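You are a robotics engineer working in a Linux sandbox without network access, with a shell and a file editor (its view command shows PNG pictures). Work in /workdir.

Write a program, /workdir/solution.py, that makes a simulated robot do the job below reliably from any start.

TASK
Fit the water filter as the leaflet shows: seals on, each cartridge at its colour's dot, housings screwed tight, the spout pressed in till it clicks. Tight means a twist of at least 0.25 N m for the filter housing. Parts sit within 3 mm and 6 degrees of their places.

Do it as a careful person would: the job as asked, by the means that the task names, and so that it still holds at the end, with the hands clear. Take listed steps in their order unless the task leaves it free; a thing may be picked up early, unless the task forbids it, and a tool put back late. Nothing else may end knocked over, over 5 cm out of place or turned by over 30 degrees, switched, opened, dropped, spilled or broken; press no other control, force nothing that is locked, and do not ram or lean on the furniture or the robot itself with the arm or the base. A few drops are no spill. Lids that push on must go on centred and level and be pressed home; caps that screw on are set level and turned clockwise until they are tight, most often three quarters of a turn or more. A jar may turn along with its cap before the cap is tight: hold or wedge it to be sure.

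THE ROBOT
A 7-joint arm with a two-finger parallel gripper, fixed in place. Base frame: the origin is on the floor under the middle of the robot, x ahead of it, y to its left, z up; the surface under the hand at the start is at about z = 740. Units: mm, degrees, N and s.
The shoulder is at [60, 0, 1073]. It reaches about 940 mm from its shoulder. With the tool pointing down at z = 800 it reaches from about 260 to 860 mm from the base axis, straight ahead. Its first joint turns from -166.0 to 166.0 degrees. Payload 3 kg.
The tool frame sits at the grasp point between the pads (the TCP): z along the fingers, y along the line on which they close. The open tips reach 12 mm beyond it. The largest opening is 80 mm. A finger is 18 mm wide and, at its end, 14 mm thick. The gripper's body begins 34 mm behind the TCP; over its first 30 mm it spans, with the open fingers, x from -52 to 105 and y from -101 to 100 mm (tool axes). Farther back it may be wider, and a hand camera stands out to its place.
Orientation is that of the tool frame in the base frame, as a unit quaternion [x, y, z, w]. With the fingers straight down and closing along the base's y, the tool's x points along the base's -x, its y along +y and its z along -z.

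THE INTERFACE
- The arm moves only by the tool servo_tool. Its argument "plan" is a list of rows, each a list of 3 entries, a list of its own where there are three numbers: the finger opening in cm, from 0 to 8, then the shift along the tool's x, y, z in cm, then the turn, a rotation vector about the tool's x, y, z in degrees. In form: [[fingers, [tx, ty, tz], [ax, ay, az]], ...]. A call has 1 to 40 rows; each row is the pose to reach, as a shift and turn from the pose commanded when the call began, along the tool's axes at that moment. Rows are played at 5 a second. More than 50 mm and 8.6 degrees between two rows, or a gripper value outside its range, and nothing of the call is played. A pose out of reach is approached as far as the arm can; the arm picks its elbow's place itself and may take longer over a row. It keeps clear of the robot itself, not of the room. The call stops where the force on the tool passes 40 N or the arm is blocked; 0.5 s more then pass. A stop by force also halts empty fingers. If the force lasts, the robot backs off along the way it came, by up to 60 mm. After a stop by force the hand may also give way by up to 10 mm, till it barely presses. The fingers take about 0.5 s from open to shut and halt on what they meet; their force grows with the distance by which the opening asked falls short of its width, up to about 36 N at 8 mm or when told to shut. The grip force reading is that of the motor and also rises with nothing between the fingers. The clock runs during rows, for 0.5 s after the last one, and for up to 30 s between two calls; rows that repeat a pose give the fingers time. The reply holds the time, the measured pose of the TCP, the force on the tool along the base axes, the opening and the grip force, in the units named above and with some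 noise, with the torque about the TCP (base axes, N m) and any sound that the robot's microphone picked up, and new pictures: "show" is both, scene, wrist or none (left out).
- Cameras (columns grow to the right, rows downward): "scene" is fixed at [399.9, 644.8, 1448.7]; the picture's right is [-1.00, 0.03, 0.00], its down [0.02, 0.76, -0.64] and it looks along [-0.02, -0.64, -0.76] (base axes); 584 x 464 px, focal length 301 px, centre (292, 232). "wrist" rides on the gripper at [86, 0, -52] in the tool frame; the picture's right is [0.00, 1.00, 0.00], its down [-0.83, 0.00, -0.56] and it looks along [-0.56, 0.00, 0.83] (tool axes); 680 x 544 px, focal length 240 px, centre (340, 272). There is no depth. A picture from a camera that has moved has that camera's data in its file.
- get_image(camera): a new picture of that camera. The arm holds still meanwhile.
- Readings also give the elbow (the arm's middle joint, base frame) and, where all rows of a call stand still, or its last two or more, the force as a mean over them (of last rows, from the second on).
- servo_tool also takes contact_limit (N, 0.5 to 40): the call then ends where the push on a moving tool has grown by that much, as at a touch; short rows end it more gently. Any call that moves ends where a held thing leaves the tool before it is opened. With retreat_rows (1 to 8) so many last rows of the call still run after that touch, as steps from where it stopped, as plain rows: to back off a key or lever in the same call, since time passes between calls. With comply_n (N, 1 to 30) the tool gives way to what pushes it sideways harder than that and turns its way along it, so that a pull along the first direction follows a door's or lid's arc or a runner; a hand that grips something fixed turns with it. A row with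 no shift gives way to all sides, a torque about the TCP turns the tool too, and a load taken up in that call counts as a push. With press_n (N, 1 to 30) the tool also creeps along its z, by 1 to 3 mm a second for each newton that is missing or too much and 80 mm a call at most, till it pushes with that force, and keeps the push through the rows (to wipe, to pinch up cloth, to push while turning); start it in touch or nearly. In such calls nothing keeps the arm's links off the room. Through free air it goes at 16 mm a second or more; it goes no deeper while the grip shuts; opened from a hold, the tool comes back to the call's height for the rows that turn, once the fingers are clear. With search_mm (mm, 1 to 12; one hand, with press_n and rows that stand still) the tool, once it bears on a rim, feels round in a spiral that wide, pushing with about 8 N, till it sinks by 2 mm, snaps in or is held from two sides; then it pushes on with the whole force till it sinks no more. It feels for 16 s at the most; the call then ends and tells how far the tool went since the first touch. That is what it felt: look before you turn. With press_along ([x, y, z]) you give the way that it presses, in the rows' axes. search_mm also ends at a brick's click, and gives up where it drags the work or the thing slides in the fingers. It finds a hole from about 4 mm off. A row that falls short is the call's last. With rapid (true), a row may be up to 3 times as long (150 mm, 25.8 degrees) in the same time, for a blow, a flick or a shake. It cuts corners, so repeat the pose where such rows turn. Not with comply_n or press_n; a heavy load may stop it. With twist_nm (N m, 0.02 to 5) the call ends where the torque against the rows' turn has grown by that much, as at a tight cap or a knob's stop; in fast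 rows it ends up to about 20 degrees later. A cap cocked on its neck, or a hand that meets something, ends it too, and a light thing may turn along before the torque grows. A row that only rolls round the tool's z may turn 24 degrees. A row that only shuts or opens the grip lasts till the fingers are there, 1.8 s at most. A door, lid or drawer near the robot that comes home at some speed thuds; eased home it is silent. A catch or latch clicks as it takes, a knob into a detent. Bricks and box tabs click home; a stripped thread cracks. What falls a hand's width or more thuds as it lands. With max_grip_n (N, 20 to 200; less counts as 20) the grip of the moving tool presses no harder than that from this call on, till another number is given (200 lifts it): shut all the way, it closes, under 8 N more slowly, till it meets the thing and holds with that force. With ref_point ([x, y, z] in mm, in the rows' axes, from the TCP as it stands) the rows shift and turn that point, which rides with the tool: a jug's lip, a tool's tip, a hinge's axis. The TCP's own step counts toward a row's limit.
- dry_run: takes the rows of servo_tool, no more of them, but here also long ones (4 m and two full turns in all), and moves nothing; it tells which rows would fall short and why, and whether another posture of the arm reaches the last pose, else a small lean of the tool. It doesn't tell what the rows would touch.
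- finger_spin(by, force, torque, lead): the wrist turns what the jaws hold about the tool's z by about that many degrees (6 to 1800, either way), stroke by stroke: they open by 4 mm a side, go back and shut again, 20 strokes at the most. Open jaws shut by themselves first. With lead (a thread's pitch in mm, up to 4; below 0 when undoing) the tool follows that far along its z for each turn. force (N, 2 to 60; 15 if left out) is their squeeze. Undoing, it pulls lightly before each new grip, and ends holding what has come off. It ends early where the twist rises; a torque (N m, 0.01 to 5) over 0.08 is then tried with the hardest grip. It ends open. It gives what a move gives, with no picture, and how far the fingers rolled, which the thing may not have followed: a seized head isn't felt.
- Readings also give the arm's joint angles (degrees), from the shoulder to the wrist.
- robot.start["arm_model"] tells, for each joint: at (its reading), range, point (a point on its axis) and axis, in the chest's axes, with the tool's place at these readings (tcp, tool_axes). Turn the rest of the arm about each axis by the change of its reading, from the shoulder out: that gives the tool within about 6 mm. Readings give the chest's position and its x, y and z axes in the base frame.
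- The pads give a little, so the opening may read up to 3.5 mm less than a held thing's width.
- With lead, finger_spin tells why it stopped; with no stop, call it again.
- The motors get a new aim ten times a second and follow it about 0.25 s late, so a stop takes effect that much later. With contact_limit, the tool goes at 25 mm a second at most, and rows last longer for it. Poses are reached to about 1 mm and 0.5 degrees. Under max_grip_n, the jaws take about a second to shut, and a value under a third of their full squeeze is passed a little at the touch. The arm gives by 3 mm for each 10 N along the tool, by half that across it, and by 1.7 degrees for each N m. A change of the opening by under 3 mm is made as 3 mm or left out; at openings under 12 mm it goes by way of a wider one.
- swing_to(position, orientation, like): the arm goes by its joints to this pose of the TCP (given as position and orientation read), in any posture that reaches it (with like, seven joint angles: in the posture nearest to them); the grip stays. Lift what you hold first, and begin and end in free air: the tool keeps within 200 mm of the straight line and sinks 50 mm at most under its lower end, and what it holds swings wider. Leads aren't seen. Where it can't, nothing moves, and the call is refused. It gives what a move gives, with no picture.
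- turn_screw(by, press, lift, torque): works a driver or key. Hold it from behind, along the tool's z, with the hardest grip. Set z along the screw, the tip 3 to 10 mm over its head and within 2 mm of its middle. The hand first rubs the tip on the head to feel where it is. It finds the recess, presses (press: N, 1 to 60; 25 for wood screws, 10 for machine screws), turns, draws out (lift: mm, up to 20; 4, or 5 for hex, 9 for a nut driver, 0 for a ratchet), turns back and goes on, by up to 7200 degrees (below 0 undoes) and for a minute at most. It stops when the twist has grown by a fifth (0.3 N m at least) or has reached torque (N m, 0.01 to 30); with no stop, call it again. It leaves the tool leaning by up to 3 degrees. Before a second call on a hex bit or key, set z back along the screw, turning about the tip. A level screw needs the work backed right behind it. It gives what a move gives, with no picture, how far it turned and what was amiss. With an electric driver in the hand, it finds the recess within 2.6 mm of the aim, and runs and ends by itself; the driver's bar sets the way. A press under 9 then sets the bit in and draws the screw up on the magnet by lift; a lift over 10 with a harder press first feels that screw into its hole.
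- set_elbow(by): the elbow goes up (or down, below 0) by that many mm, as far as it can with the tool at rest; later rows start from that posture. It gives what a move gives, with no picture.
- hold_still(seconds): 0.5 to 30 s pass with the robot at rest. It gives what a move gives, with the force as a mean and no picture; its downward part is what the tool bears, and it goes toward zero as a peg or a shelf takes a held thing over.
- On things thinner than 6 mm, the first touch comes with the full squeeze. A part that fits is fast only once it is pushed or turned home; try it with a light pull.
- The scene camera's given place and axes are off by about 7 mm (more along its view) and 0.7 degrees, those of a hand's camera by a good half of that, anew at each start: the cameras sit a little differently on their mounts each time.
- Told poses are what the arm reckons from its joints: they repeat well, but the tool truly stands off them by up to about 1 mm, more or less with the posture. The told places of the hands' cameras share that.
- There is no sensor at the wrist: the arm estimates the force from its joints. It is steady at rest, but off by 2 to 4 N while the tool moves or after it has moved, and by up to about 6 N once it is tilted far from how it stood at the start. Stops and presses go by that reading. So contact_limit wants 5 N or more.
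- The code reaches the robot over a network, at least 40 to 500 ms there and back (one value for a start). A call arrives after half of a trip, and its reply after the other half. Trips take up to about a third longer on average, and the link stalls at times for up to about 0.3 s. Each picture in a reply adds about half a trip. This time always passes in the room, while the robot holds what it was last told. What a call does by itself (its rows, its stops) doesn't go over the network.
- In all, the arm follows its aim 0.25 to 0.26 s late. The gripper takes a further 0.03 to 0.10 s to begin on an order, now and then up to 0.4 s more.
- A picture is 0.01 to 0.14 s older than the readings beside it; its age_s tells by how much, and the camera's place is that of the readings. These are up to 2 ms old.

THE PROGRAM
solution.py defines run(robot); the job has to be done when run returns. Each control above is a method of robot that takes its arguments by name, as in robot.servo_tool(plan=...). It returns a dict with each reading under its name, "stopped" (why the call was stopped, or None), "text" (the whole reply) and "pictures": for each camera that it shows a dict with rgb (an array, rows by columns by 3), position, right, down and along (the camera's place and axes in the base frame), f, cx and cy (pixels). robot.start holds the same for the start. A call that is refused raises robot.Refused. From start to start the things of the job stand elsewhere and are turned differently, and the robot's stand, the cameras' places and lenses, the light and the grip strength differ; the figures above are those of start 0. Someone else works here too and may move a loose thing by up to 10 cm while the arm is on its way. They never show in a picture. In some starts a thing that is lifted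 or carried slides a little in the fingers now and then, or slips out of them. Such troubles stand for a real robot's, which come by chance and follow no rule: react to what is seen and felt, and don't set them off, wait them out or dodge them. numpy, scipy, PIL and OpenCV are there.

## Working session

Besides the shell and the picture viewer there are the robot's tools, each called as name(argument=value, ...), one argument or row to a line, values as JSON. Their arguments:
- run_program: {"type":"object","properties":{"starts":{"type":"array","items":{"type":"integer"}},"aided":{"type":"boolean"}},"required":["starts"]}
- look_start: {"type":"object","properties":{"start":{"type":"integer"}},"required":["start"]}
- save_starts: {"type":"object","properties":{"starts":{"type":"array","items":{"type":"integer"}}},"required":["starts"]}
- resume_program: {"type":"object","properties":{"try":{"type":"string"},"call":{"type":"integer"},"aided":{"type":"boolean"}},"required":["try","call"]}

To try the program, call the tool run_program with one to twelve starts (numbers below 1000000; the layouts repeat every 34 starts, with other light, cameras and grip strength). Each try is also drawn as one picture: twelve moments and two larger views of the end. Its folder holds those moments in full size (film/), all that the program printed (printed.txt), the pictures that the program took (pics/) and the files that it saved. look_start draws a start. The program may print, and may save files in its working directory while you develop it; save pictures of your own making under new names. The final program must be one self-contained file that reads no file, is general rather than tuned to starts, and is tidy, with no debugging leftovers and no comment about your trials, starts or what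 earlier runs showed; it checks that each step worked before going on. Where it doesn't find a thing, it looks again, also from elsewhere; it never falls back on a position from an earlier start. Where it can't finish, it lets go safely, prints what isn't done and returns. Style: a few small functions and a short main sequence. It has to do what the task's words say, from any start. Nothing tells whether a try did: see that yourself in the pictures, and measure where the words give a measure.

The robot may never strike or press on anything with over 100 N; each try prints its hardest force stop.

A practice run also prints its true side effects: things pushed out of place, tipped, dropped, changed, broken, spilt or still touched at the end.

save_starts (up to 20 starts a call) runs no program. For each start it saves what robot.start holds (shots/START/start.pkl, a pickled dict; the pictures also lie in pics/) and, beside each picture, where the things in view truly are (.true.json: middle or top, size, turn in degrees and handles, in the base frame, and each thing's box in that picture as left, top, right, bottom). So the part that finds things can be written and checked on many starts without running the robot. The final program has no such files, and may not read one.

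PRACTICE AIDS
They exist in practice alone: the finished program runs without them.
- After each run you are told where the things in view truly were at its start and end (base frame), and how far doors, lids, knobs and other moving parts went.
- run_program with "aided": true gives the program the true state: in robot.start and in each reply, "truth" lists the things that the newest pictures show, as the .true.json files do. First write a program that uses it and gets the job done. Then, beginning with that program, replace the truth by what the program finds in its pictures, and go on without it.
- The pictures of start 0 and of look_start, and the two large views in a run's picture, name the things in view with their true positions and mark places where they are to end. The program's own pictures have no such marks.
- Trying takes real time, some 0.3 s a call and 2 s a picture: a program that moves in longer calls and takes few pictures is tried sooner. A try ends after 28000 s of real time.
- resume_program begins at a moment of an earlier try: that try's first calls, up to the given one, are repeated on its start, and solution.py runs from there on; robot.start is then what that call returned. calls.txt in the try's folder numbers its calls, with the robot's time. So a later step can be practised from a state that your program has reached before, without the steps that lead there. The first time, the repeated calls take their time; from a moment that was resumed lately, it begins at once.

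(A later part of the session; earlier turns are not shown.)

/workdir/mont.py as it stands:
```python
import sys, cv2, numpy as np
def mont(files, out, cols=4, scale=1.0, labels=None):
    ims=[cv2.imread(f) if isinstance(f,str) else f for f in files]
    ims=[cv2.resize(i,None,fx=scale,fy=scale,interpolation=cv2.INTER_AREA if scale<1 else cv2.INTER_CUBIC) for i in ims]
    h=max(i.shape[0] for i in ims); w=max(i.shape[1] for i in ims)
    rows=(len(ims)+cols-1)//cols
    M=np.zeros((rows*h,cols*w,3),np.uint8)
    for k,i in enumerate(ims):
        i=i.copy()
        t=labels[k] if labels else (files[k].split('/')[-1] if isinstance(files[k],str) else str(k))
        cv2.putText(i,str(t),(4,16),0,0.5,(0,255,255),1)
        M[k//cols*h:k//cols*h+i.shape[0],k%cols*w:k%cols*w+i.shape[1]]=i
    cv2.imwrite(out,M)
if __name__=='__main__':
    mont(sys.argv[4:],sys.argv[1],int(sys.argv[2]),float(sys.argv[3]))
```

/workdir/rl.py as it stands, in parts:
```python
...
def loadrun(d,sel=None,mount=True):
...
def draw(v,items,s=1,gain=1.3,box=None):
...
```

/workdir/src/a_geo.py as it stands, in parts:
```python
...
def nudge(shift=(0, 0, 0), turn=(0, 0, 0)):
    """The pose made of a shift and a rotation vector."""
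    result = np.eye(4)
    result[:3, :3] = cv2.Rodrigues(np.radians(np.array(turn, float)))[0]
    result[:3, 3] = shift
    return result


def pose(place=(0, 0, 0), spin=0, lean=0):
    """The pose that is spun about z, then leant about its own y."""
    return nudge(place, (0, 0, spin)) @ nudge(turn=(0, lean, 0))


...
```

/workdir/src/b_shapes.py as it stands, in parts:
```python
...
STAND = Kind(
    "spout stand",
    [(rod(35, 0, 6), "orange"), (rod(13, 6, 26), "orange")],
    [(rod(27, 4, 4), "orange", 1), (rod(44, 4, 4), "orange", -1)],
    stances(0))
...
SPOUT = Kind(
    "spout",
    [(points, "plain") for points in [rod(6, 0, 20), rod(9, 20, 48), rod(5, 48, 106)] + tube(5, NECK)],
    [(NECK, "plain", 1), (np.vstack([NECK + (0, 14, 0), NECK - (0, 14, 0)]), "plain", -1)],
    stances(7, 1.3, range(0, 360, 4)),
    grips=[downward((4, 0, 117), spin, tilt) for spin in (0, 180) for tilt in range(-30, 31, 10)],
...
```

```bash
cd /workdir; grep -v "choose\|carry\|changed by as much" runs/016_start4/printed.txt | cut -c1-170 | head -75
```

```text
calib [ 1.13  2.56 -0.55  0.07  0.43  2.39  0.08 -0.11  0.31] 0.9
[26] seal
   take seal [ 511.83 -539.89  754.  ] moved [0.63 0.45 0.  ] 0.71 T[ 1.2 -1.1  0. ] tilt 0/0
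   held [-1.05  0.53  1.68  1.23 -2.4   0.08] 0.72 T[-1.5 -1.2  0.3] tilt 1/0 T[-0.4 -1.8  1.5] tilt 1/3
   lowered [-0.31  0.64  1.2 ] [2.1, -0.2, 2.9] T[-1.9 -1.1  0.9] tilt 1/0
   inspect seal [ 0.45 -0.33  1.55] 2.5 0.64 T[ 0.8 -0.5  0. ] tilt 0/0
[49] seal
   take seal [ 463.35 -604.    754.  ] moved [ 0.85 -0.67  0.  ] 0.55 T[0.7 0.  0. ] tilt 0/0
   held [ 1.05 -0.43 -0.27 -0.56 -1.24 -0.09] 0.88 T[-0.9 -0.3  0.4] tilt 0/0 T[-1.8  0.1 -0.2] tilt 0/1
   #65 servo_tool [ 390.9 -511.4  799.4] 5.3 stopped in row 2: the force on the tool passed its limit at 40 N (the readings are from af 
   lowered [ 0.51 -0.21  1.8 ] [2.8, 1.6, 2.4] T[-0.6 -0.2  0.3] tilt 0/0
   inspect seal [ 1.47 -0.    1.44] 2.6 0.65 T[ 0.9 -0.4  0. ] tilt 0/0
[69] seal
   take seal [ 414.82 -668.16  754.  ] moved [ 0.97 -1.25  0.  ] 0.65 T[0.2 0.2 0. ] tilt 0/0
   held [ 1.47  0.35 -0.67  0.6  -0.65  0.12] 0.92 T[-0.6 -0.4  0.2] tilt 0/0 T[ 0.2 -1.6 -0.8] tilt 0/1
   lowered [ 0.46 -0.69  1.2 ] [2.6, 1.0, 2.1] T[-0.4  0.4  0.7] tilt 0/0
   inspect seal [-0.07  1.34  0.99] 2.3 0.65 T[0.1 0.7 0. ] tilt 0/0
[88] white cartridge
   take white cartridge [ 622.15 -275.03  775.  ] moved [1.16 0.81 0.  ] 0.96 T[-0.1 -1.   0. ] tilt 0/0
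   held [-3.59 -0.39  1.65  0.3   0.06 -0.07] 0.47 T[-0.4 -1.  -0.2] tilt 0/0 T[-4.  -0.5  1.5] tilt 0/0
   lowered [ 0.36  0.57 -0.1 ] [2.0, 0.7, 1.4] T[-0.5 -1.1  0.1] tilt 0/0
   inspect white cartridge [ 0.16 -0.03 -0.67] 0.7 0.36 T[-0.2 -0.5  0. ] tilt 0/0
[111] black cartridge
   take black cartridge [ 583.21 -445.96  775.  ] moved [1.17 0.12 0.  ] 0.83 T[-0.2 -1.   0. ] tilt 0/0
   held [-3.23 -0.15  1.9   0.34 -1.59 -0.03] 0.19 T[ 0.2 -0.7  0.5] tilt 0/0 T[-3.6  0.6  2.4] tilt 0/2
   lowered [ 0.25  0.05 -0.2 ] [0.5, 0.9, 2.6] T[-0.2 -0.7  0.2] tilt 1/1
   inspect black cartridge [ 1.9  -0.31 -0.38] 1.0 0.19 T[-0.1 -0.4  0. ] tilt 0/0
[134] orange cartridge
   take orange cartridge [ 388.51 -279.81  775.  ] moved [0.3  0.12 0.  ] 0.8 T[ 0.5 -0.2  0. ] tilt 0/0
   held [-3.22 -0.02  0.27  0.08 -1.51  0.02] 0.2 T[ 0.2 -0.4  0.4] tilt 0/0 T[-3.5  0.6  0.7] tilt 0/1
   lowered [ 0.17 -0.27 -0.  ] [1.0, 1.6, 1.4] T[ 0.8 -0.1  0. ] tilt 0/0
   inspect orange cartridge [ 1.05  0.77 -0.49] 0.9 0.21 T[ 1.1 -0.3  0. ] tilt 0/0
[154] housing
   take housing [ 204.51 -744.47  790.  ] moved [0. 0. 0.] 0.0 T[-47.5  55.5   0. ] tilt 0/0
housing: the housing is not where it was
[173] housing
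   take housing [ 156.5  -688.34  790.  ] moved [0.23 0.35 0.  ] 0.7 T[ 0.5 -0.7  0. ] tilt 0/0
   held [-2.39  0.45  0.69 -0.13  0.75 -0.04] 0.54 T[ 0.6  0.5 -0.1] tilt 0/0 T[-1.2 -0.   0.6] tilt 0/1
   lowered [-0.28 -0.36 -0.4 ] [0.7, -0.1, 2.1] T[0.1 0.1 0.4] tilt 0/0
   spin 400.0 None [ 433.9 -468.1  866.5] [-45.2, 25.1, -6.1, 117.1, 2.7, 37.5, -12.0]
   #192 finger_spin [ 434.  -468.9  862.4] 67.0 the twist at the wrist rose to the torque asked for 
   spin 271.0 the twist at the wrist rose to the torque asked for [ 434.  -468.9  862.4] [-27.6, 27.9, -24.1, 116.4, 16.4, 38.6, 58.7]
   inspect housing [ 0.09  0.06 -2.57] 0.2 0.74 T[-0.2 -0.5  0. ] tilt 0/0
[194] housing
   take housing [ 116.6  -594.61  767.2 ] moved [ 0.69 -0.6   0.  ] 0.58 T[-0.6 -0.4 -0.2] tilt 91/91
   held [-0.95 -0.05  1.85  0.05  1.03  0.09] 0.66 T[-0.7  0.5 -0. ] tilt 91/91 T[-1.6  0.8  1.9] tilt 91/92
   lowered [-0.16 -0.72 -0.2 ] [1.4, 0.2, 3.2] T[-0.5 -0.2 -0. ] tilt 91/91
   take housing [ 122.08 -474.09  767.2 ] moved [0.43 2.03 0.  ] 0.53 T[-0.1  0.1 -0.2] tilt 91/91
   held [0.24 0.1  1.27 0.   0.34 0.13] 0.51 T[-1.7  0.2 -0.4] tilt 0/0 T[-2.2 -0.3  0.5] tilt 0/0
   lowered [-0.57  0.99  0.53] [0.5, 1.0, 0.1] T[-2.2 -0.  -0.5] tilt 0/0
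   take housing [  89.18 -538.22  790.  ] moved [-2.64  0.94  0.  ] 0.78 T[0.8 0.2 0. ] tilt 0/0
   held [-2.75 -0.17  1.05 -0.32  0.86  0.06] 0.55 T[ 1.1 -0.3  0.2] tilt 0/0 T[-1.  -0.3  1.3] tilt 0/1
   lowered [-0.38 -0.2  -0.3 ] [1.9, 0.3, 3.0] T[ 0.4 -0.2  0.3] tilt 0/0
   spin 400.0 None [ 374.1 -528.4  866.7] [-52.1, 27.7, -7.3, 112.2, 4.5, 41.2, -21.7]
   #261 finger_spin [ 373.6 -529.   864.2] 67.0 the twist at the wrist rose to the torque asked for 
   spin 281.0 the twist at the wrist rose to the torque asked for [ 373.6 -529.   864.2] [-34.4, 30.7, -26.1, 111.8, 19.5, 42.4, 56.0]
   inspect housing [ 0.29  0.23 -2.39] 0.3 0.69 T[-0.1 -0.4  0. ] tilt 0/0
[263] housing
   take housing [ 118.55 -767.49  767.2 ] moved [ 0.12 -0.78  0.  ] 0.64 T[-0.5 -0.5 -0.2] tilt 91/91
   held [-0.92 -0.56  0.78  0.07  0.95  0.06] 0.68 T[-0.6 -0.2  0.9] tilt 91/91 T[-1.2  0.7  1.7] tilt 91/92
   lowered [-0.5  -0.51 -0.7 ] [2.3, 3.1, 3.1] T[-0.4 -0.   0.5] tilt 91/91
   take housing [   7.29 -535.9   767.2 ] moved [0.38 1.58 0.  ] 0.6 T[-0.3  0.9 -0.2] tilt 91/91
   held [-0.66  0.12  2.74  0.03  2.04  0.58] 0.51 T[-1.2  0.1 -0.9] tilt 1/0 T[-2.3 -0.7  0.1] tilt 1/2
   lowered [-0.12 -0.19  0.92] [1.8, -0.4, 0.8] T[-1.5  0.1 -0.9] tilt 0/0
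   take housing [ -12.85 -615.66  790.  ] moved [-1.14  0.28  0.  ] 0.57 T[-0.2  0.7  0. ] tilt 0/0
   held [-2.18  0.25  1.37 -0.1   0.88  0.11] 0.5 T[-0.3  0.5 -0.1] tilt 0/0 T[-1.8  0.2  1.3] tilt 0/1
   lowered [ 0.33 -0.61 -0.3 ] [-0.2, 0.2, 0.8] T[-0.3  0.5  0.3] tilt 0/0
   spin 400.0 None [ 314.6 -589.   865.6] [-60.4, 31.2, -6.7, 106.8, 4.9, 41.8, -29.2]
   #321 finger_spin [ 314.4 -588.3  863.1] 67.7 the twist at the wrist rose to the torque asked for 
   spin 292.0 the twist at the wrist rose to the torque asked for [ 314.4 -588.3  863.1] [-41.6, 34.7, -26.9, 106.1, 20.9, 44.0, 51.2]
   inspect housing [ 0.32 -0.1  -2.67] 0.6 0.73 T[ 0.1 -0.3  0. ] tilt 0/0
[323] spout
   take spout [ 330.11 -752.07  747.  ] moved [-0.54 -2.51  0.  ] 0.22 T[2.5 0.9 0.4] tilt 1/1 yaw 3.0
spout: the spout is not where it was
[341] spout
```

View /workdir/runs/016_start4/film.png

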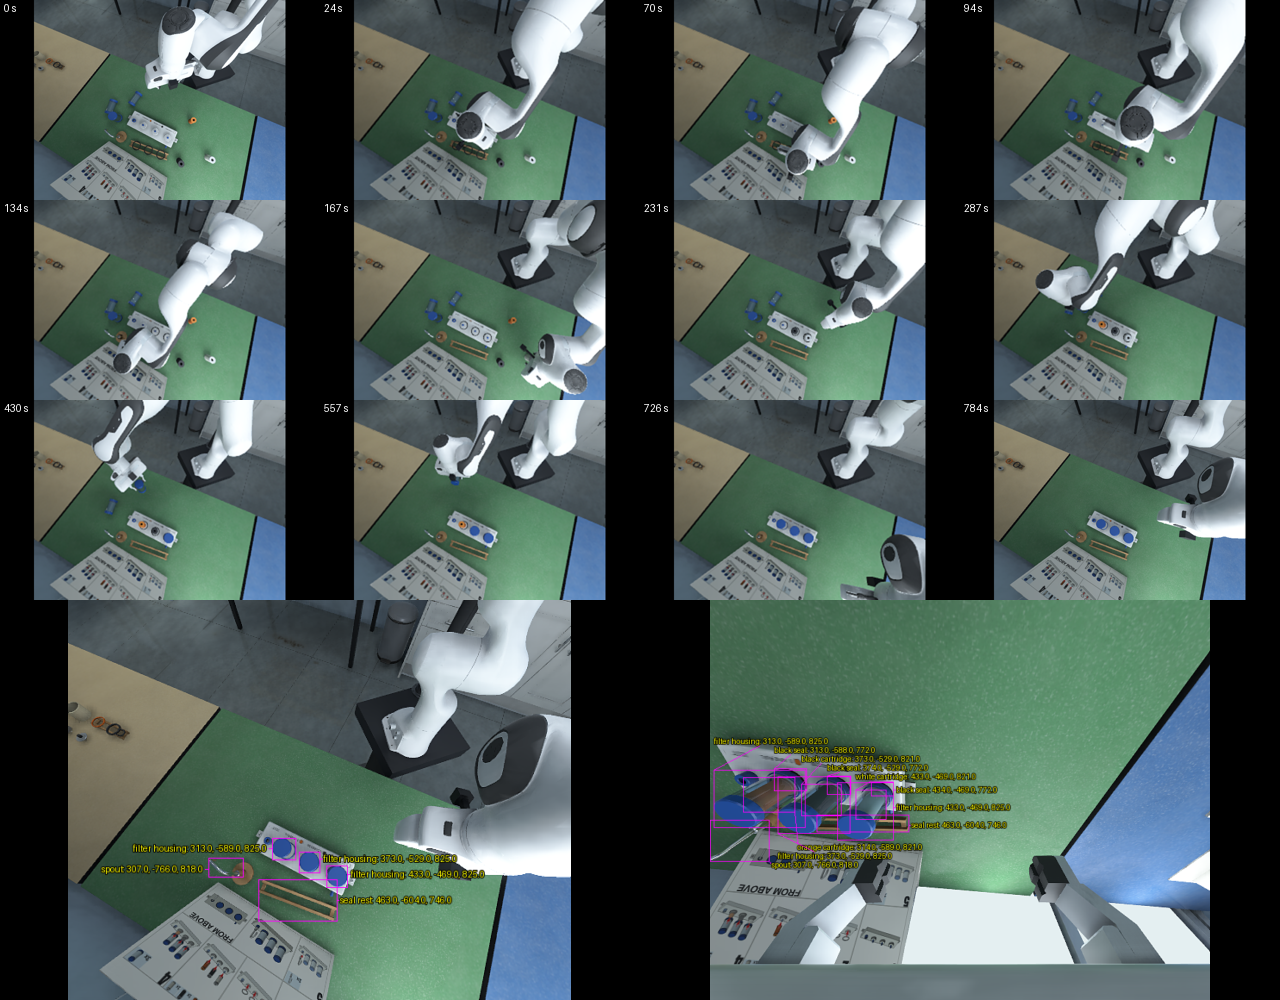

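```bash
cd /workdir && cat > t14.py <<'E'
from rl import *
L,V=loadrun('runs/016_start4')
prev=None
for v in V:
    h=[t['centre'][:2] for t in v.truth if 'housing' in t['name'] and t['tilt']==0 and t['centre'][2]==790]
    if h and h!=prev: print(v.n,L['log'][v.n-1]['t'],h); prev=h
ims=[]
for v in V:
    if v.n in (326,327,328,344,345):
        T=[t for t in v.truth if t['name']=='spout'][0]; print(v.n)
        w=pose(T['centre'],T['yaw']-90,1.3)@nudge((-28,0,-71.3)); ims+=[draw(v,[],1.6,box=(170,100,510,420)),draw(v,[(SPOUT,w),(STAND,pose((*w[:2,3],740)))],1.6,box=(170,100,510,420))]
ims=ims[:2]+[draw(v,[],1.6,box=(170,100,510,420)) for v in V if 100<v.n<135 or 180<v.n<194][1:8]
mont(ims,'v/a.png',3)
E
python t14.py
```

```text
2 3.5 [[205.0, -745.0]]
158 250.8 [[157.0, -689.0]]
243 448.8 [[90.0, -538.0]]
303 602.5 [[-13.0, -615.0]]
327
328
344
345
```

View /workdir/v/a.png

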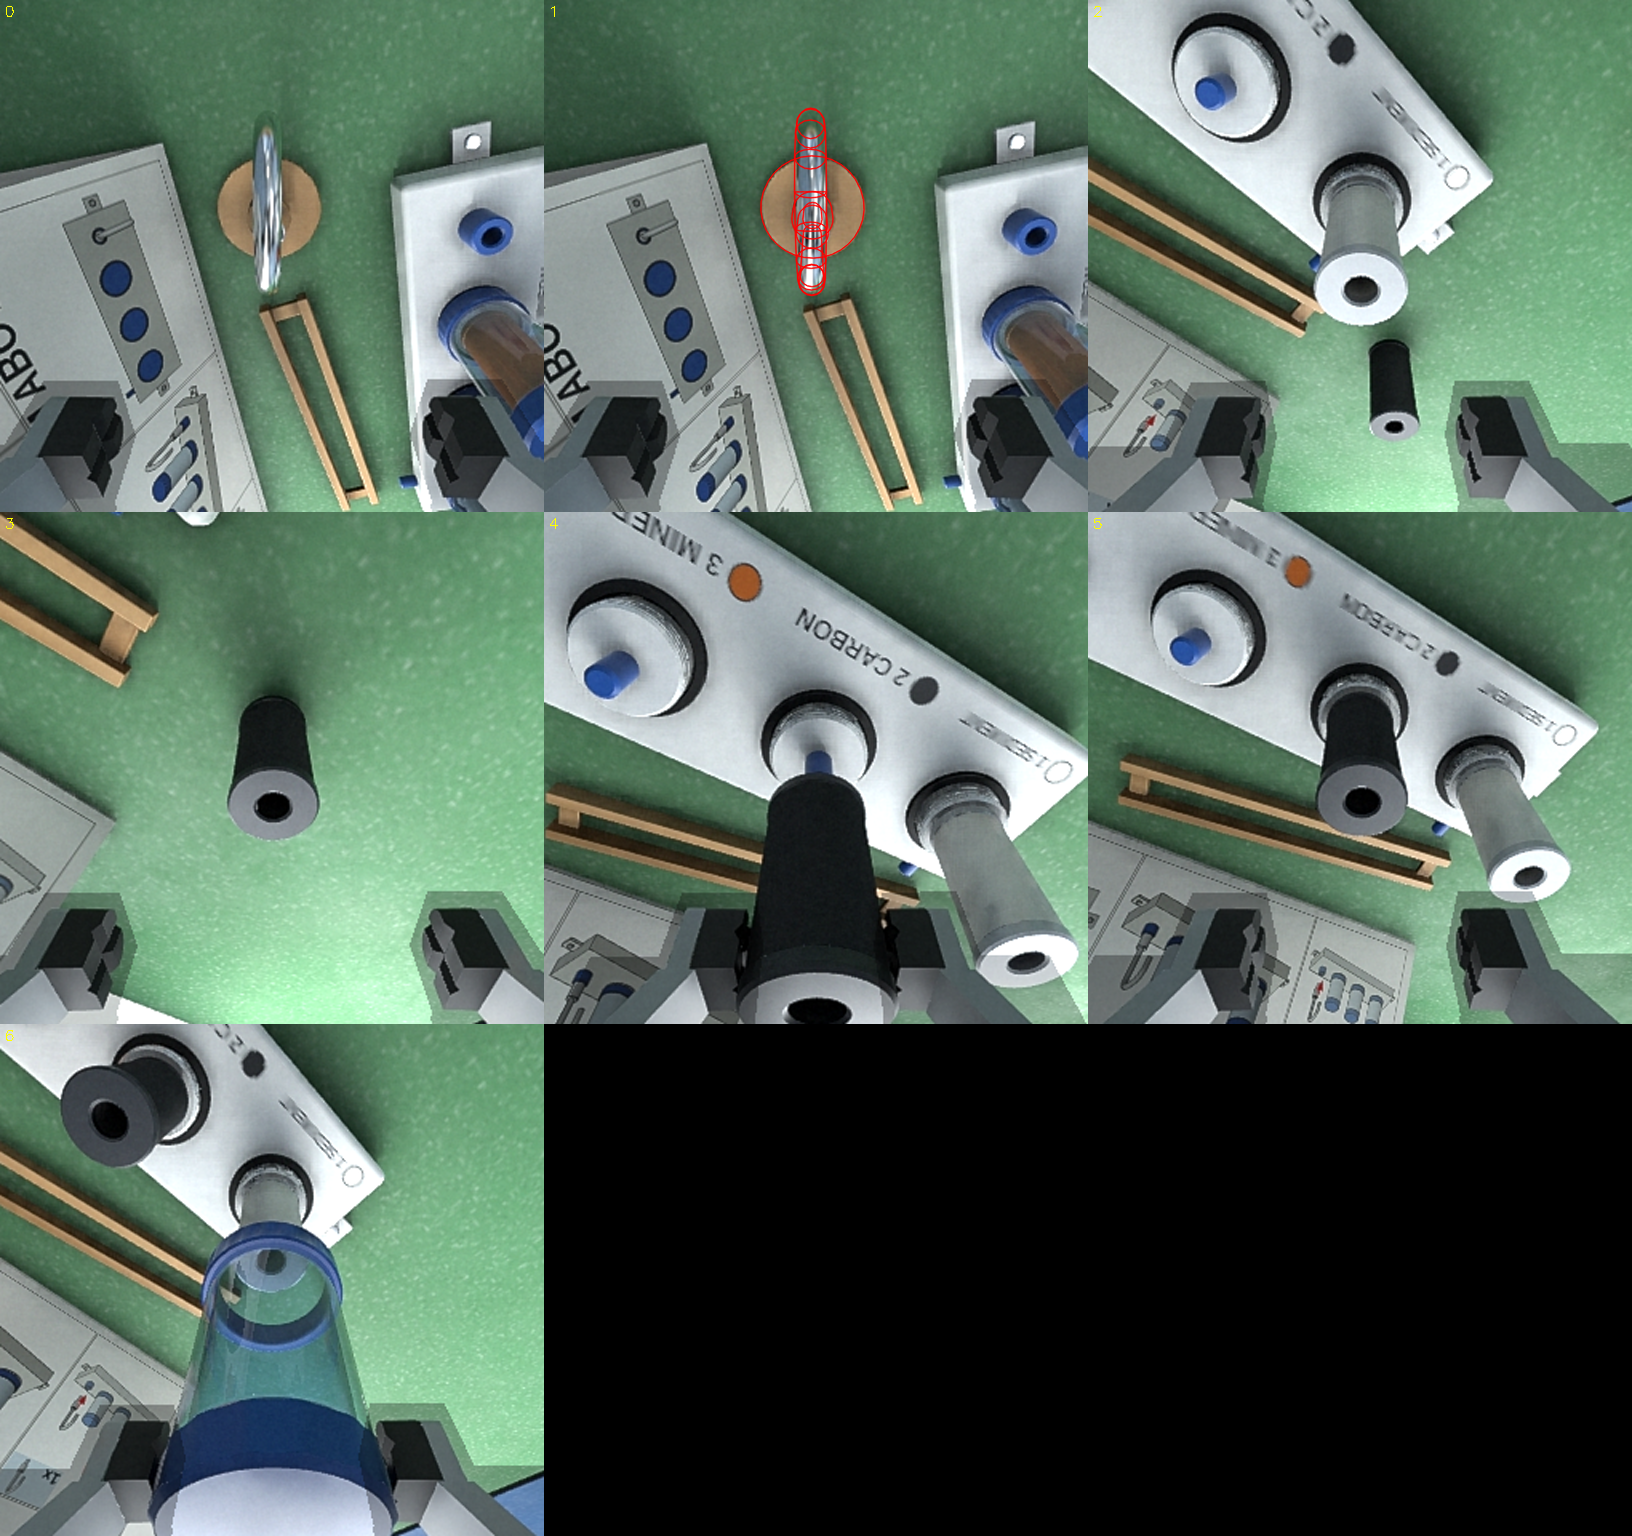

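```bash
cd /workdir && wc -l src/* && cat src/a_geo.py src/b_shapes.py
```

```text
   84 src/a_geo.py
  129 src/b_shapes.py
  165 src/c_see.py
  104 src/d_arm.py
  137 src/e_find.py
  103 src/f_plan.py
  202 src/g_act.py
    8 src/z_dev.py
  932 total
"""Fits the water filter: seals, cartridges, housings, spout.

Lengths are in mm and angles in degrees. A pose is a 4x4 matrix in the base frame.
"""
from dataclasses import dataclass
from functools import lru_cache, partial
from itertools import permutations, product

import cv2
import numpy as np
from scipy.ndimage import gaussian_filter1d
from scipy.spatial import ConvexHull, cKDTree
from scipy.spatial.transform import Rotation

inv, norm = np.linalg.inv, np.linalg.norm

VERBOSE = False  # DEV
TABLE = 740     # height of the table
CLEAR = TABLE + 220     # a height at which the empty hand passes over all things
BACK = 75       # how far the hand stands back to look at a part
CELL = 4        # of the grids in which things are searched for


class Trouble(Exception):
    """A step did not work."""


# ---------------------------------------------------------------- poses

def nudge(shift=(0, 0, 0), turn=(0, 0, 0)):
    """The pose made of a shift and a rotation vector."""
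    result = np.eye(4)
    result[:3, :3] = cv2.Rodrigues(np.radians(np.array(turn, float)))[0]
    result[:3, 3] = shift
    return result


def pose(place=(0, 0, 0), spin=0, lean=0):
    """The pose that is spun about z, then leant about its own y."""
    return nudge(place, (0, 0, spin)) @ nudge(turn=(0, lean, 0))


def downward(place, spin, tilt=0):
    """A tool pose that points down; a tilt below 0 lifts the camera's side."""
    return pose(place, spin, 180 - tilt)


def raised(where, height):
    return nudge((0, 0, height)) @ where


def backed(tool, distance):
    return tool @ nudge((0, 0, -distance))


def turn_of(where):
    return Rotation.from_matrix(where[:3, :3]).as_rotvec(degrees=True)


def apply(where, points):
    return np.asarray(points) @ where[:3, :3].T + where[:3, 3]


def distance(a, b):
    return norm(a[:3, 3] - b[:3, 3])


def bearing(vector):
    return np.degrees(np.arctan2(vector[1], vector[0]))


def lean_of(where):
    """The angle between a pose's z and the vertical."""
    return np.degrees(np.arccos(np.clip(where[2, 2], -1, 1)))


def between(a, b, step=40, turn=7.5):
    """Poses on the straight way from a to b, with b and without a."""
    way = inv(a) @ b
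    shift, rotation = way[:3, 3], turn_of(way)
    count = int(max(norm(shift) / step, norm(rotation) / turn)) + 1
    return [a @ nudge(shift * k / count, rotation * k / count) for k in range(1, count + 1)]


# ---------------------------------------------------------------- what the things are like

def rod(radius, bottom, top, where=np.eye(4)):
    """Points on the side of a cylinder round the z axis of a pose."""
    angles = np.linspace(0, 2 * np.pi, 32 if radius > 8 else 16, endpoint=False)
    levels = np.linspace(bottom, top, int(np.ceil((top - bottom) / 8)) + 1)
    return apply(where, [(radius * np.cos(a), radius * np.sin(a), z) for z in levels for a in angles])


def block(low, high, step=8):
    """Points that fill a box."""
    return np.array(list(product(*(np.linspace(a, b, int(np.ceil((b - a) / step)) + 1) for a, b in zip(low, high)))))


def tube(radius, line):
    """Short rods along a line in the x-z plane."""
    return [rod(radius, 0, norm(b - a), pose(a, 0, bearing((b - a)[[2, 0]]))) for a, b in zip(line, line[1:])]


def stances(height, lean=0, spins=(0,)):
    """The ways in which a thing may rest on the table."""
    return [pose((0, 0, height), spin, lean) for spin in spins]


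def grips(level, tilts):
    """Poses of the tool across a round part's axis, in the part's frame."""
    tilts = sorted({*tilts, *np.negative(tilts)})
    return [downward((0, 0, level), spin, tilt) for spin in range(0, 360, 15) for tilt in tilts]


@dataclass(eq=False)
class Kind:
    name: str
    pieces: list    # convex clouds of points, each with the tint that it shows against its background
    probes: list    # points that should (weight above 0) or should not show a tint
    stances: list
    count: int = 1
    grips: list = ()
    opening: float = 0   # of the fingers round it
    widths: tuple = ()   # between which it reads in the grip
    squeeze: float = 0
    rise: float = 0      # how far above its seat it is free


@dataclass(eq=False)
class Thing:
    kind: Kind
    pose: np.ndarray

    def points(self):
        return apply(self.pose, np.vstack([points for points, _ in self.kind.pieces]))


PINS = [pose((along, 0, 0)) for along in (-85, 0, 85)]
SOCKET = pose((155, 0, 0))
DOT = (-27.1, -45.4, 30)
HEAD = Kind(
    "filter head",
    [(np.vstack([block((-129 + e, -60 + e, z), (189 - e, 44 - e, z)) for e, z in ((1.2, 1.2), (0, 4), (0, 26), (1.2, 28.8), (4, 30))]), "plain"),
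     (rod(11.8, 30, 50, SOCKET), "blue")]
    + [(rod(21.5, 30, 46, pin), "plain") for pin in PINS]
    + [(np.vstack([rod(5.9, 46, 64.5, pin), rod(4.4, 66, 66, pin)]), "blue") for pin in PINS],
    [(block((-115, -50, 28), (175, 34, 28), 42), "white", 1),
     (block((-115, -74, 0), (175, -74, 0), 30), "plain", -1),
     (block((-150, -40, 0), (-150, 30, 0), 70), "plain", -.3),
     (apply(SOCKET, [(0, 0, 40), (0, 0, 48)]), "blue", .5),
     (block((-85, 0, 56), (85, 0, 56), 85), "blue", .5)],
    stances(0, 0, range(0, 360, 6)))

SLOPE = pose(spin=90, lean=36)
LEAFLET = Kind(
    "leaflet",
    [(apply(SLOPE, block((0, -215, 0), (0, 215, 330), 12)), "plain")],
    [(apply(SLOPE, block((0, -200, 8), (0, 200, 88), 80)), "plain", 1),
     (apply(SLOPE, block((0, -222, 8), (0, 222, 8), 500)), "plain", -.3),
     (block((-200, -8, 0), (200, -8, 0), 40), "plain", -.7)],
    stances(0, 0, range(-20, 21, 2)))

REST = Kind(
    "seal rest",
    [(block((-125, y - 4, 0), (125, y + 4, 12)), "orange") for y in (-15, 15)],
    [(block((-120, -15, 8), (120, 15, 8), 30), "orange", 1),
     (block((-120, -30, 8), (120, 30, 8), 60), "orange", -1),
     (block((-134, -15, 8), (134, 15, 8), 300), "orange", -.2)],
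    stances(0, 0, range(0, 180, 3)))

STAND = Kind(
    "spout stand",
    [(rod(35, 0, 6), "orange"), (rod(13, 6, 26), "orange")],
    [(rod(27, 4, 4), "orange", 1), (rod(44, 4, 4), "orange", -1)],
    stances(0))

SEAL = Kind(
    "seal",
    [(np.vstack([rod(r, z, z) for r, z in ((25, -2), (26.4, -1.4), (27, 0), (26.4, 1.4), (25, 2))]), "black")],
    [(rod(25, 0, 0), "black", 1), (rod(17, 0, 0), "black", -.5), (rod(33, 0, 0), "black", -.5)],
    stances(14) + stances(2), count=3,
    grips=[nudge((0, 24.5, 0), (-roll, 0, 0)) @ downward((0, 0, 6), spin, tilt)
           for spin in (0, 180) for tilt in range(-25, 26, 5) for roll in (0, 15)],
    opening=20, widths=(3.5, 8), squeeze=20, rise=48)

CARTRIDGES = {tint: Kind(
    tint + " cartridge",
    [(np.vstack([rod(17.5, -34, 34), rod(16.5, -35, -35), rod(16.5, 35, 35)]), "plain")],
    [(rod(8, -28, 20)[::3], tint, 1), (rod(28, -20, 20)[::5], "plain", -.7), (block((0, 0, -48), (0, 0, 48), 96), tint, -.3)],
    stances(35) + stances(17.5, 90, range(0, 180, 10)),
    grips=grips(25, (0, 15, 30, 38, 45, 53, 70, 90)) + grips(-25, (90, 110, 135)),
    opening=62, widths=(32, 36), squeeze=20, rise=35) for tint in ("white", "black", "orange")}

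HOUSING = Kind(
    "housing",
    [(rod(28, -50, -36.5), "blue"), (rod(25, -36.5, 35), "plain"), (rod(26.3, 35, 50), "blue")],
    [(np.vstack([rod(24, -43, -43), rod(24, 43, 43)]), "blue", 1),
     (np.vstack([rod(38, -43, -43), rod(38, 43, 43)]), "blue", -.5),
     (rod(8, -10, 10), "blue", -.5)],
    stances(50) + stances(27.2, 91.1, range(0, 180, 10)), count=3,
    grips=grips(39, (0, 15, 30, 45, 55, 75, 90)) + grips(0, [90]) + grips(-43, (90, 105, 120, 135)),
    opening=78, widths=(47, 58), squeeze=200, rise=90)

NECK = np.array([(30 - 30 * np.cos(a), 0, 106 + 30 * np.sin(a)) for a in np.linspace(0, np.pi, 9)] + [(60, 0, 92)])
SPOUT = Kind(
    "spout",
    [(points, "plain") for points in [rod(6, 0, 20), rod(9, 20, 48), rod(5, 48, 106)] + tube(5, NECK)],
    [(NECK, "plain", 1), (np.vstack([NECK + (0, 14, 0), NECK - (0, 14, 0)]), "plain", -1)],
    stances(7, 1.3, range(0, 360, 4)),
    grips=[downward((4, 0, 117), spin, tilt) for spin in (0, 180) for tilt in range(-30, 31, 10)],
    opening=34, widths=(7, 12), squeeze=200, rise=35)
```

```bash
cd /workdir && cat src/c_see.py src/d_arm.py
```

```text
# ---------------------------------------------------------------- seeing

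def ramp(value, zero, one):
    return np.clip((value - zero) / (one - zero), 0, 1)


def tints_of(rgb):
    """How far each pixel shows each tint, with the green table as the measure of the light."""
    red, green, blue = cv2.split(rgb)
    table = rgb[(green > 1.15 * np.maximum(red, blue)) & (green > 20)]
    light = np.median(table, 0) / (.68, 1, .75) if len(table) > 2000 else np.full(3, 110)
    red, green, blue = cv2.split(cv2.GaussianBlur(rgb, (0, 0), .6) / light.astype(np.float32))
    level = (red + green + blue) / 3 + .03
    tints = {"plain": ramp((green - np.maximum(red, blue)) / level, .22, .1),
             "blue": ramp((blue - green) / level, .1, .5),
             "orange": ramp((red - green) / level, .05, .3)}
    grey = tints["plain"] * (1 - tints["blue"]) * (1 - tints["orange"])
    return {**tints, "black": grey * ramp(level, .6, .35), "white": grey * ramp(level, .55, .8)}


def sample(image, pixels):
    pixels = (pixels - .5).astype(np.float32)
    return cv2.remap(image, pixels[..., 0], pixels[..., 1], cv2.INTER_LINEAR)


def hand_boxes(opening):
    """Boxes, as low and high corner in the tool's frame, that hold the fingers, the palm and the camera."""
    gap = opening / 2
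    finger = np.array([((-9, gap, -6), (9, gap + 14, 12)), ((-11, gap, -34), (11, gap + 27, -6))])
    return np.vstack([finger, np.sort(finger * (1, -1, 1), 1),
                      [((-32, -102, -105), (32, 102, -34)), ((-52, -45, -200), (50, 45, -40))],
                      [((30, -25, -110), (110, 25, -38))]])


class View:
    """A picture from the wrist camera."""

    def __init__(self, picture, tool, opening):
        self.rgb = picture["rgb"].astype(np.float32)
        self.tints = tints_of(self.rgb)
        self.tool = tool
        self.told = np.eye(4)
        self.told[:3, :3] = Rotation.from_matrix(np.column_stack([picture[k] for k in ("right", "down", "along")])).as_matrix()
        self.told[:3, 3] = picture["position"]
        self.camera = self.told
        self.focal, self.centre = picture["f"], np.array([picture["cx"], picture["cy"]])
        self.opening = opening
        self.remount(np.eye(4))

    def remount(self, mount):
        """Takes in how the camera truly sits on the hand, and marks the pixels that the hand leaves free."""
        self.camera = self.told @ mount
        self.free = np.zeros(self.rgb.shape[:2], np.float32)
        self.free[4:-4, 4:-4] = 1
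        for low, high in hand_boxes(self.opening)[:5]:
            corners = apply(inv(self.camera) @ self.tool, block(low - 2, high + 2, 1000))
            cv2.fillConvexPoly(self.free, cv2.convexHull(self.pixels(corners).astype(np.int32)), 0)

    def pixels(self, points):
        """Where points, given in the camera's frame, lie in the picture."""
        return points[..., :2] / np.maximum(points[..., 2:], 1) * self.focal + self.centre


def blend(views, tint, points, unseen=0):
    """The mean of a tint at a grid of points, over the views that see them."""
    total, count = .05 * unseen, .05
    for view in views:
        pixels = view.pixels(apply(inv(view.camera), points))
        seen = sample(view.free, pixels)
        total, count = total + seen * sample(view.tints[tint], pixels), count + seen
    return total / count


def grid(reach, height=0):
    ticks = np.arange(-reach, reach + 1, CELL)
    return np.stack(np.meshgrid(ticks, ticks, [height], indexing="ij"), -1)[:, :, 0]


def search(views, kind, origin, reach, allowed=None, most=1):
    """Scores and poses, best first, at which a kind's probes suit the views, within reach of a pose on the table."""
    rim = int(max(norm(points, axis=1).max() for points, _, _ in kind.probes) / CELL) + 2
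    layer = lru_cache(None)(lambda tint, z: blend(views, tint, apply(origin, grid(reach + rim * CELL, z))))
    cells = grid(reach)
    size = len(cells)
    scores = np.zeros((len(kind.stances), size, size), np.float32)
    for score, stance in zip(scores, kind.stances):
        for points, tint, weight in kind.probes:
            for i, j, k in np.round(apply(stance, points) / (CELL, CELL, 2)).astype(int) + (rim, rim, 0):
                score += weight / len(points) * layer(tint, 2 * k)[i:i + size, j:j + size]
    best = scores.max(0)
    if allowed:
        best[~allowed(apply(origin, cells))] = -9
    for _ in range(most):
        i, j = np.unravel_index(best.argmax(), best.shape)
        yield best[i, j], origin @ nudge(cells[i, j]) @ kind.stances[scores[:, i, j].argmax()]
        cv2.circle(best, (int(j), int(i)), 24 // CELL, -9, -1)


def outline(pixels):
    """Spots round a cloud of pixels: the two points that each lies between, their shares, the outward normal."""
    ends = cv2.convexHull(pixels.astype(np.float32), returnPoints=False).ravel()
    ends = np.column_stack([ends, np.roll(ends, -1)])
    sides = pixels[ends[:, 1]] - pixels[ends[:, 0]]
    lengths = norm(sides, axis=1) + 1e-9
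    reached = np.cumsum(lengths)
    count = int(np.clip(reached[-1] / 3, 12, 120))
    marks = (np.arange(count) + .5) * reached[-1] / count
    side = np.searchsorted(reached, marks)
    share = (reached[side] - marks) / lengths[side]
    return ends[side], np.column_stack([share, 1 - share])[..., None], sides[side, ::-1] * (1, -1) / lengths[side, None]


def edge_offsets(view, tint, spots, normals, reach):
    """How far along its normal from each spot the picture has an edge where the tint ends; nan for none."""
    steps = np.arange(-reach - 3, reach + 3.1, .5)
    line = spots[:, None] + normals[:, None] * steps[:, None]
    slope = norm(gaussian_filter1d(sample(view.rgb, line), 1.2, 1, 1), axis=2)
    shown = sample(view.tints[tint], line)
    before, peak, after = slope[:, 5:-7], slope[:, 6:-6], slope[:, 7:-5]
    drop = shown[:, 2:-10] - shown[:, 10:-2]
    merit = ((peak >= before) & (peak > after) & (drop > .25)) * drop * np.sqrt(peak)
    best = np.arange(len(spots)), merit.argmax(1)
    fine = (before - after)[best] / (2 * (before - 2 * peak + after)[best] - 1e-9)
    return np.where(merit[best] > 0, steps[6:-6][best[1]] + fine / 2, np.nan)


def match_edges(view, kind, relative, reach):
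    """Pairs the shape's outline, at a pose in the camera's frame, with edges in the picture."""
    clouds = [(points, view.pixels(apply(relative, points)), tint) for points, tint in kind.pieces]
    inside = {tint: np.zeros_like(view.free) for _, tint in kind.pieces}
    for _, pixels, tint in clouds:
        for covered in {tint, "plain"} & set(inside):
            cv2.fillConvexPoly(inside[covered], cv2.convexHull(pixels.astype(np.int32)), 1)
    pairs = []
    for points, pixels, tint in clouds:
        ends, shares, normals = outline(pixels)
        spots = (pixels[ends] * shares).sum(1)
        seen = (sample(view.free, spots[None]) > .99)[0] & (sample(inside[tint], (spots + 2.5 * normals)[None]) < .5)[0]
        edges = spots + normals * edge_offsets(view, tint, spots, normals, reach)[:, None]
        pairs.append((points[ends][seen], shares[seen], normals[seen], edges[seen]))
    return [np.concatenate(column) for column in zip(*pairs)]


def fit(views, kind, relative, spread, reaches=(6, 3, 2, 1.5)):
    """The numbers, about as large as spread, for which relative(numbers, view) lays the shape on the edges.

    Also gives the share of the outline that then lies on an edge.
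    """
    def misses(units):
        return np.concatenate([
            (((view.pixels(apply(relative(units * spread, view), ends)) * shares).sum(1) - edges) * normals).sum(1)
            for view, (ends, shares, normals, edges) in zip(views, pairs)])

    units, unit = np.zeros(len(spread)), np.eye(len(spread))
    for reach in reaches:
        pairs = [match_edges(view, kind, relative(units * spread, view), reach) for view in views]
        for _ in range(4):
            left = np.nan_to_num(misses(units))
            slopes = np.array([np.nan_to_num(misses(units + 1e-3 * change)) - left for change in unit]) / 1e-3
            weighted = slopes / (max(.4, reach / 4) ** 2 + left ** 2)
            units = units - np.linalg.solve(weighted @ slopes.T + 5 * unit, weighted @ left + 5 * units)
    left = np.abs(misses(units))
    return units * spread, np.sum(left < 1) / max(len(left), 30)


# ---------------------------------------------------------------- the arm

class Arm:
    """The robot, moved from pose to pose."""

    def __init__(self, robot):
        self.robot = robot
        self.model = {key: np.array(value, float) for key, value in robot.start["arm_model"].items()}
        self.chest = nudge(robot.start["chest position"])
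        self.shoulder = apply(self.chest, self.model["point"][0]) * (1, 1, 0)
        self.opening = 80
        self.mount = np.eye(4)
        self.note(robot.start)

    def note(self, reply):
        self.reply, self.width = reply, reply["width"]
        self.tool = nudge(reply["position"], Rotation.from_quat(reply["orientation"]).as_rotvec(degrees=True))
        return reply

    def bearing(self, where):
        return bearing(where[:3, 3] - self.shoulder)

    def polar(self, direction, radius, height):
        return self.shoulder + apply(pose(spin=direction), (radius, 0, height))

    def forward(self, joints):
        """The tool's pose at these joint angles, and how it changes with each; a turn counts at 200 mm."""
        chain, points, axes = self.chest, [], []
        for angle, point, axis in zip(joints - self.model["at"], self.model["point"], self.model["axis"]):
            points.append(apply(chain, point))
            axes.append(chain[:3, :3] @ axis)
            chain = chain @ nudge(point, axis * angle) @ nudge(-point)
        tool = chain @ nudge(self.model["tcp"], Rotation.from_matrix(self.model["tool_axes"].T).as_rotvec(degrees=True))
        return tool, np.radians(np.hstack([np.cross(axes, tool[:3, 3] - points), 200 * np.array(axes)]).T)

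    def posture(self, goal, joints=None):
        """Joint angles, with the elbow up and well within their ranges, that reach the goal; else None."""
        if joints is None:
            roll = self.bearing(goal) - bearing(goal[:3, 1]) + 90
            joints = np.array([self.bearing(goal), 20, 0, 110, 0, 50, (roll + 225) % 360 - 225])
        low, high = self.model["range"].T + [(10, 10, 10, 32, 10, 12, 10), [-10] * 7]
        for _ in range(40):
            tool, change = self.forward(joints)
            error = np.r_[goal[:3, 3] - tool[:3, 3], 200 * np.radians(turn_of(goal @ inv(tool)))]
            undo = change.T @ inv(change @ change.T + 1e-3 * np.eye(6))
            step = undo @ error - (np.eye(7) - undo @ change) @ (joints * (0, 0, .6, 0, .1, 0, 0))
            if norm(error) < .5 and norm(step) < .5:
                break
            joints = np.clip(joints + step / max(1, norm(step) / 25), low, high)
        return joints if norm(error) < 2 else None

    def arc(self, start, goal):
        """Poses on the way that the joints take from start to goal."""
        first, last = self.posture(start, np.array(self.reply["joint angles"])), self.posture(goal)
        if first is None or last is None:
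            return None
        count = int(abs(last - first).max() / 12) + 1
        return [start] + [self.forward(first + (last - first) * k / count)[0] for k in range(1, count)] + [goal]

    def swing(self, goal):
        joints = self.posture(goal)
        if joints is None:
            raise Trouble("a pose is out of reach")
        self.note(self.robot.swing_to(position=goal[:3, 3].tolist(), like=joints.tolist(),
                                      orientation=Rotation.from_matrix(goal[:3, :3]).as_quat().tolist()))

    def play(self, poses, **options):
        """Plays poses as rows. Gives why it stopped, or None."""
        ways = [inv(self.tool) @ goal for goal in poses]
        plan = [[self.opening / 10, (way[:3, 3] / 10).tolist(), turn_of(way).tolist()] for way in ways]
        return self.note(self.robot.servo_tool(plan=plan, **options))["stopped"]

    def move(self, *goals, **options):
        """Goes straight from goal to goal, and raises Trouble if it is stopped."""
        rows = [row for a, b in zip((self.tool, *goals), goals) for row in between(a, b)]
        for k in range(0, len(rows), 20):
            stopped = self.play(rows[k:k + 20], **options)
            if stopped:
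                raise Trouble(stopped)

    def settle(self, goal):
        for _ in range(3):
            if distance(self.tool, goal) > .5 or norm(turn_of(inv(self.tool) @ goal)) > .3:
                self.move(goal)

    def feel(self, goal, force=7):
        """Goes slowly toward the goal; tells whether it met something on the way."""
        return bool(self.play(between(self.tool, goal), contact_limit=force))

    def jaws(self, opening, **options):
        self.opening = opening
        self.play([self.tool] * 3, **options)

    def look(self):
        self.play([self.tool] * 2, show="wrist")
        view = View(self.reply["pictures"]["wrist"], self.tool, self.width)
        view.remount(self.mount)
        return view

    def look_from(self, goal):
        self.swing(goal)
        return self.look()
```

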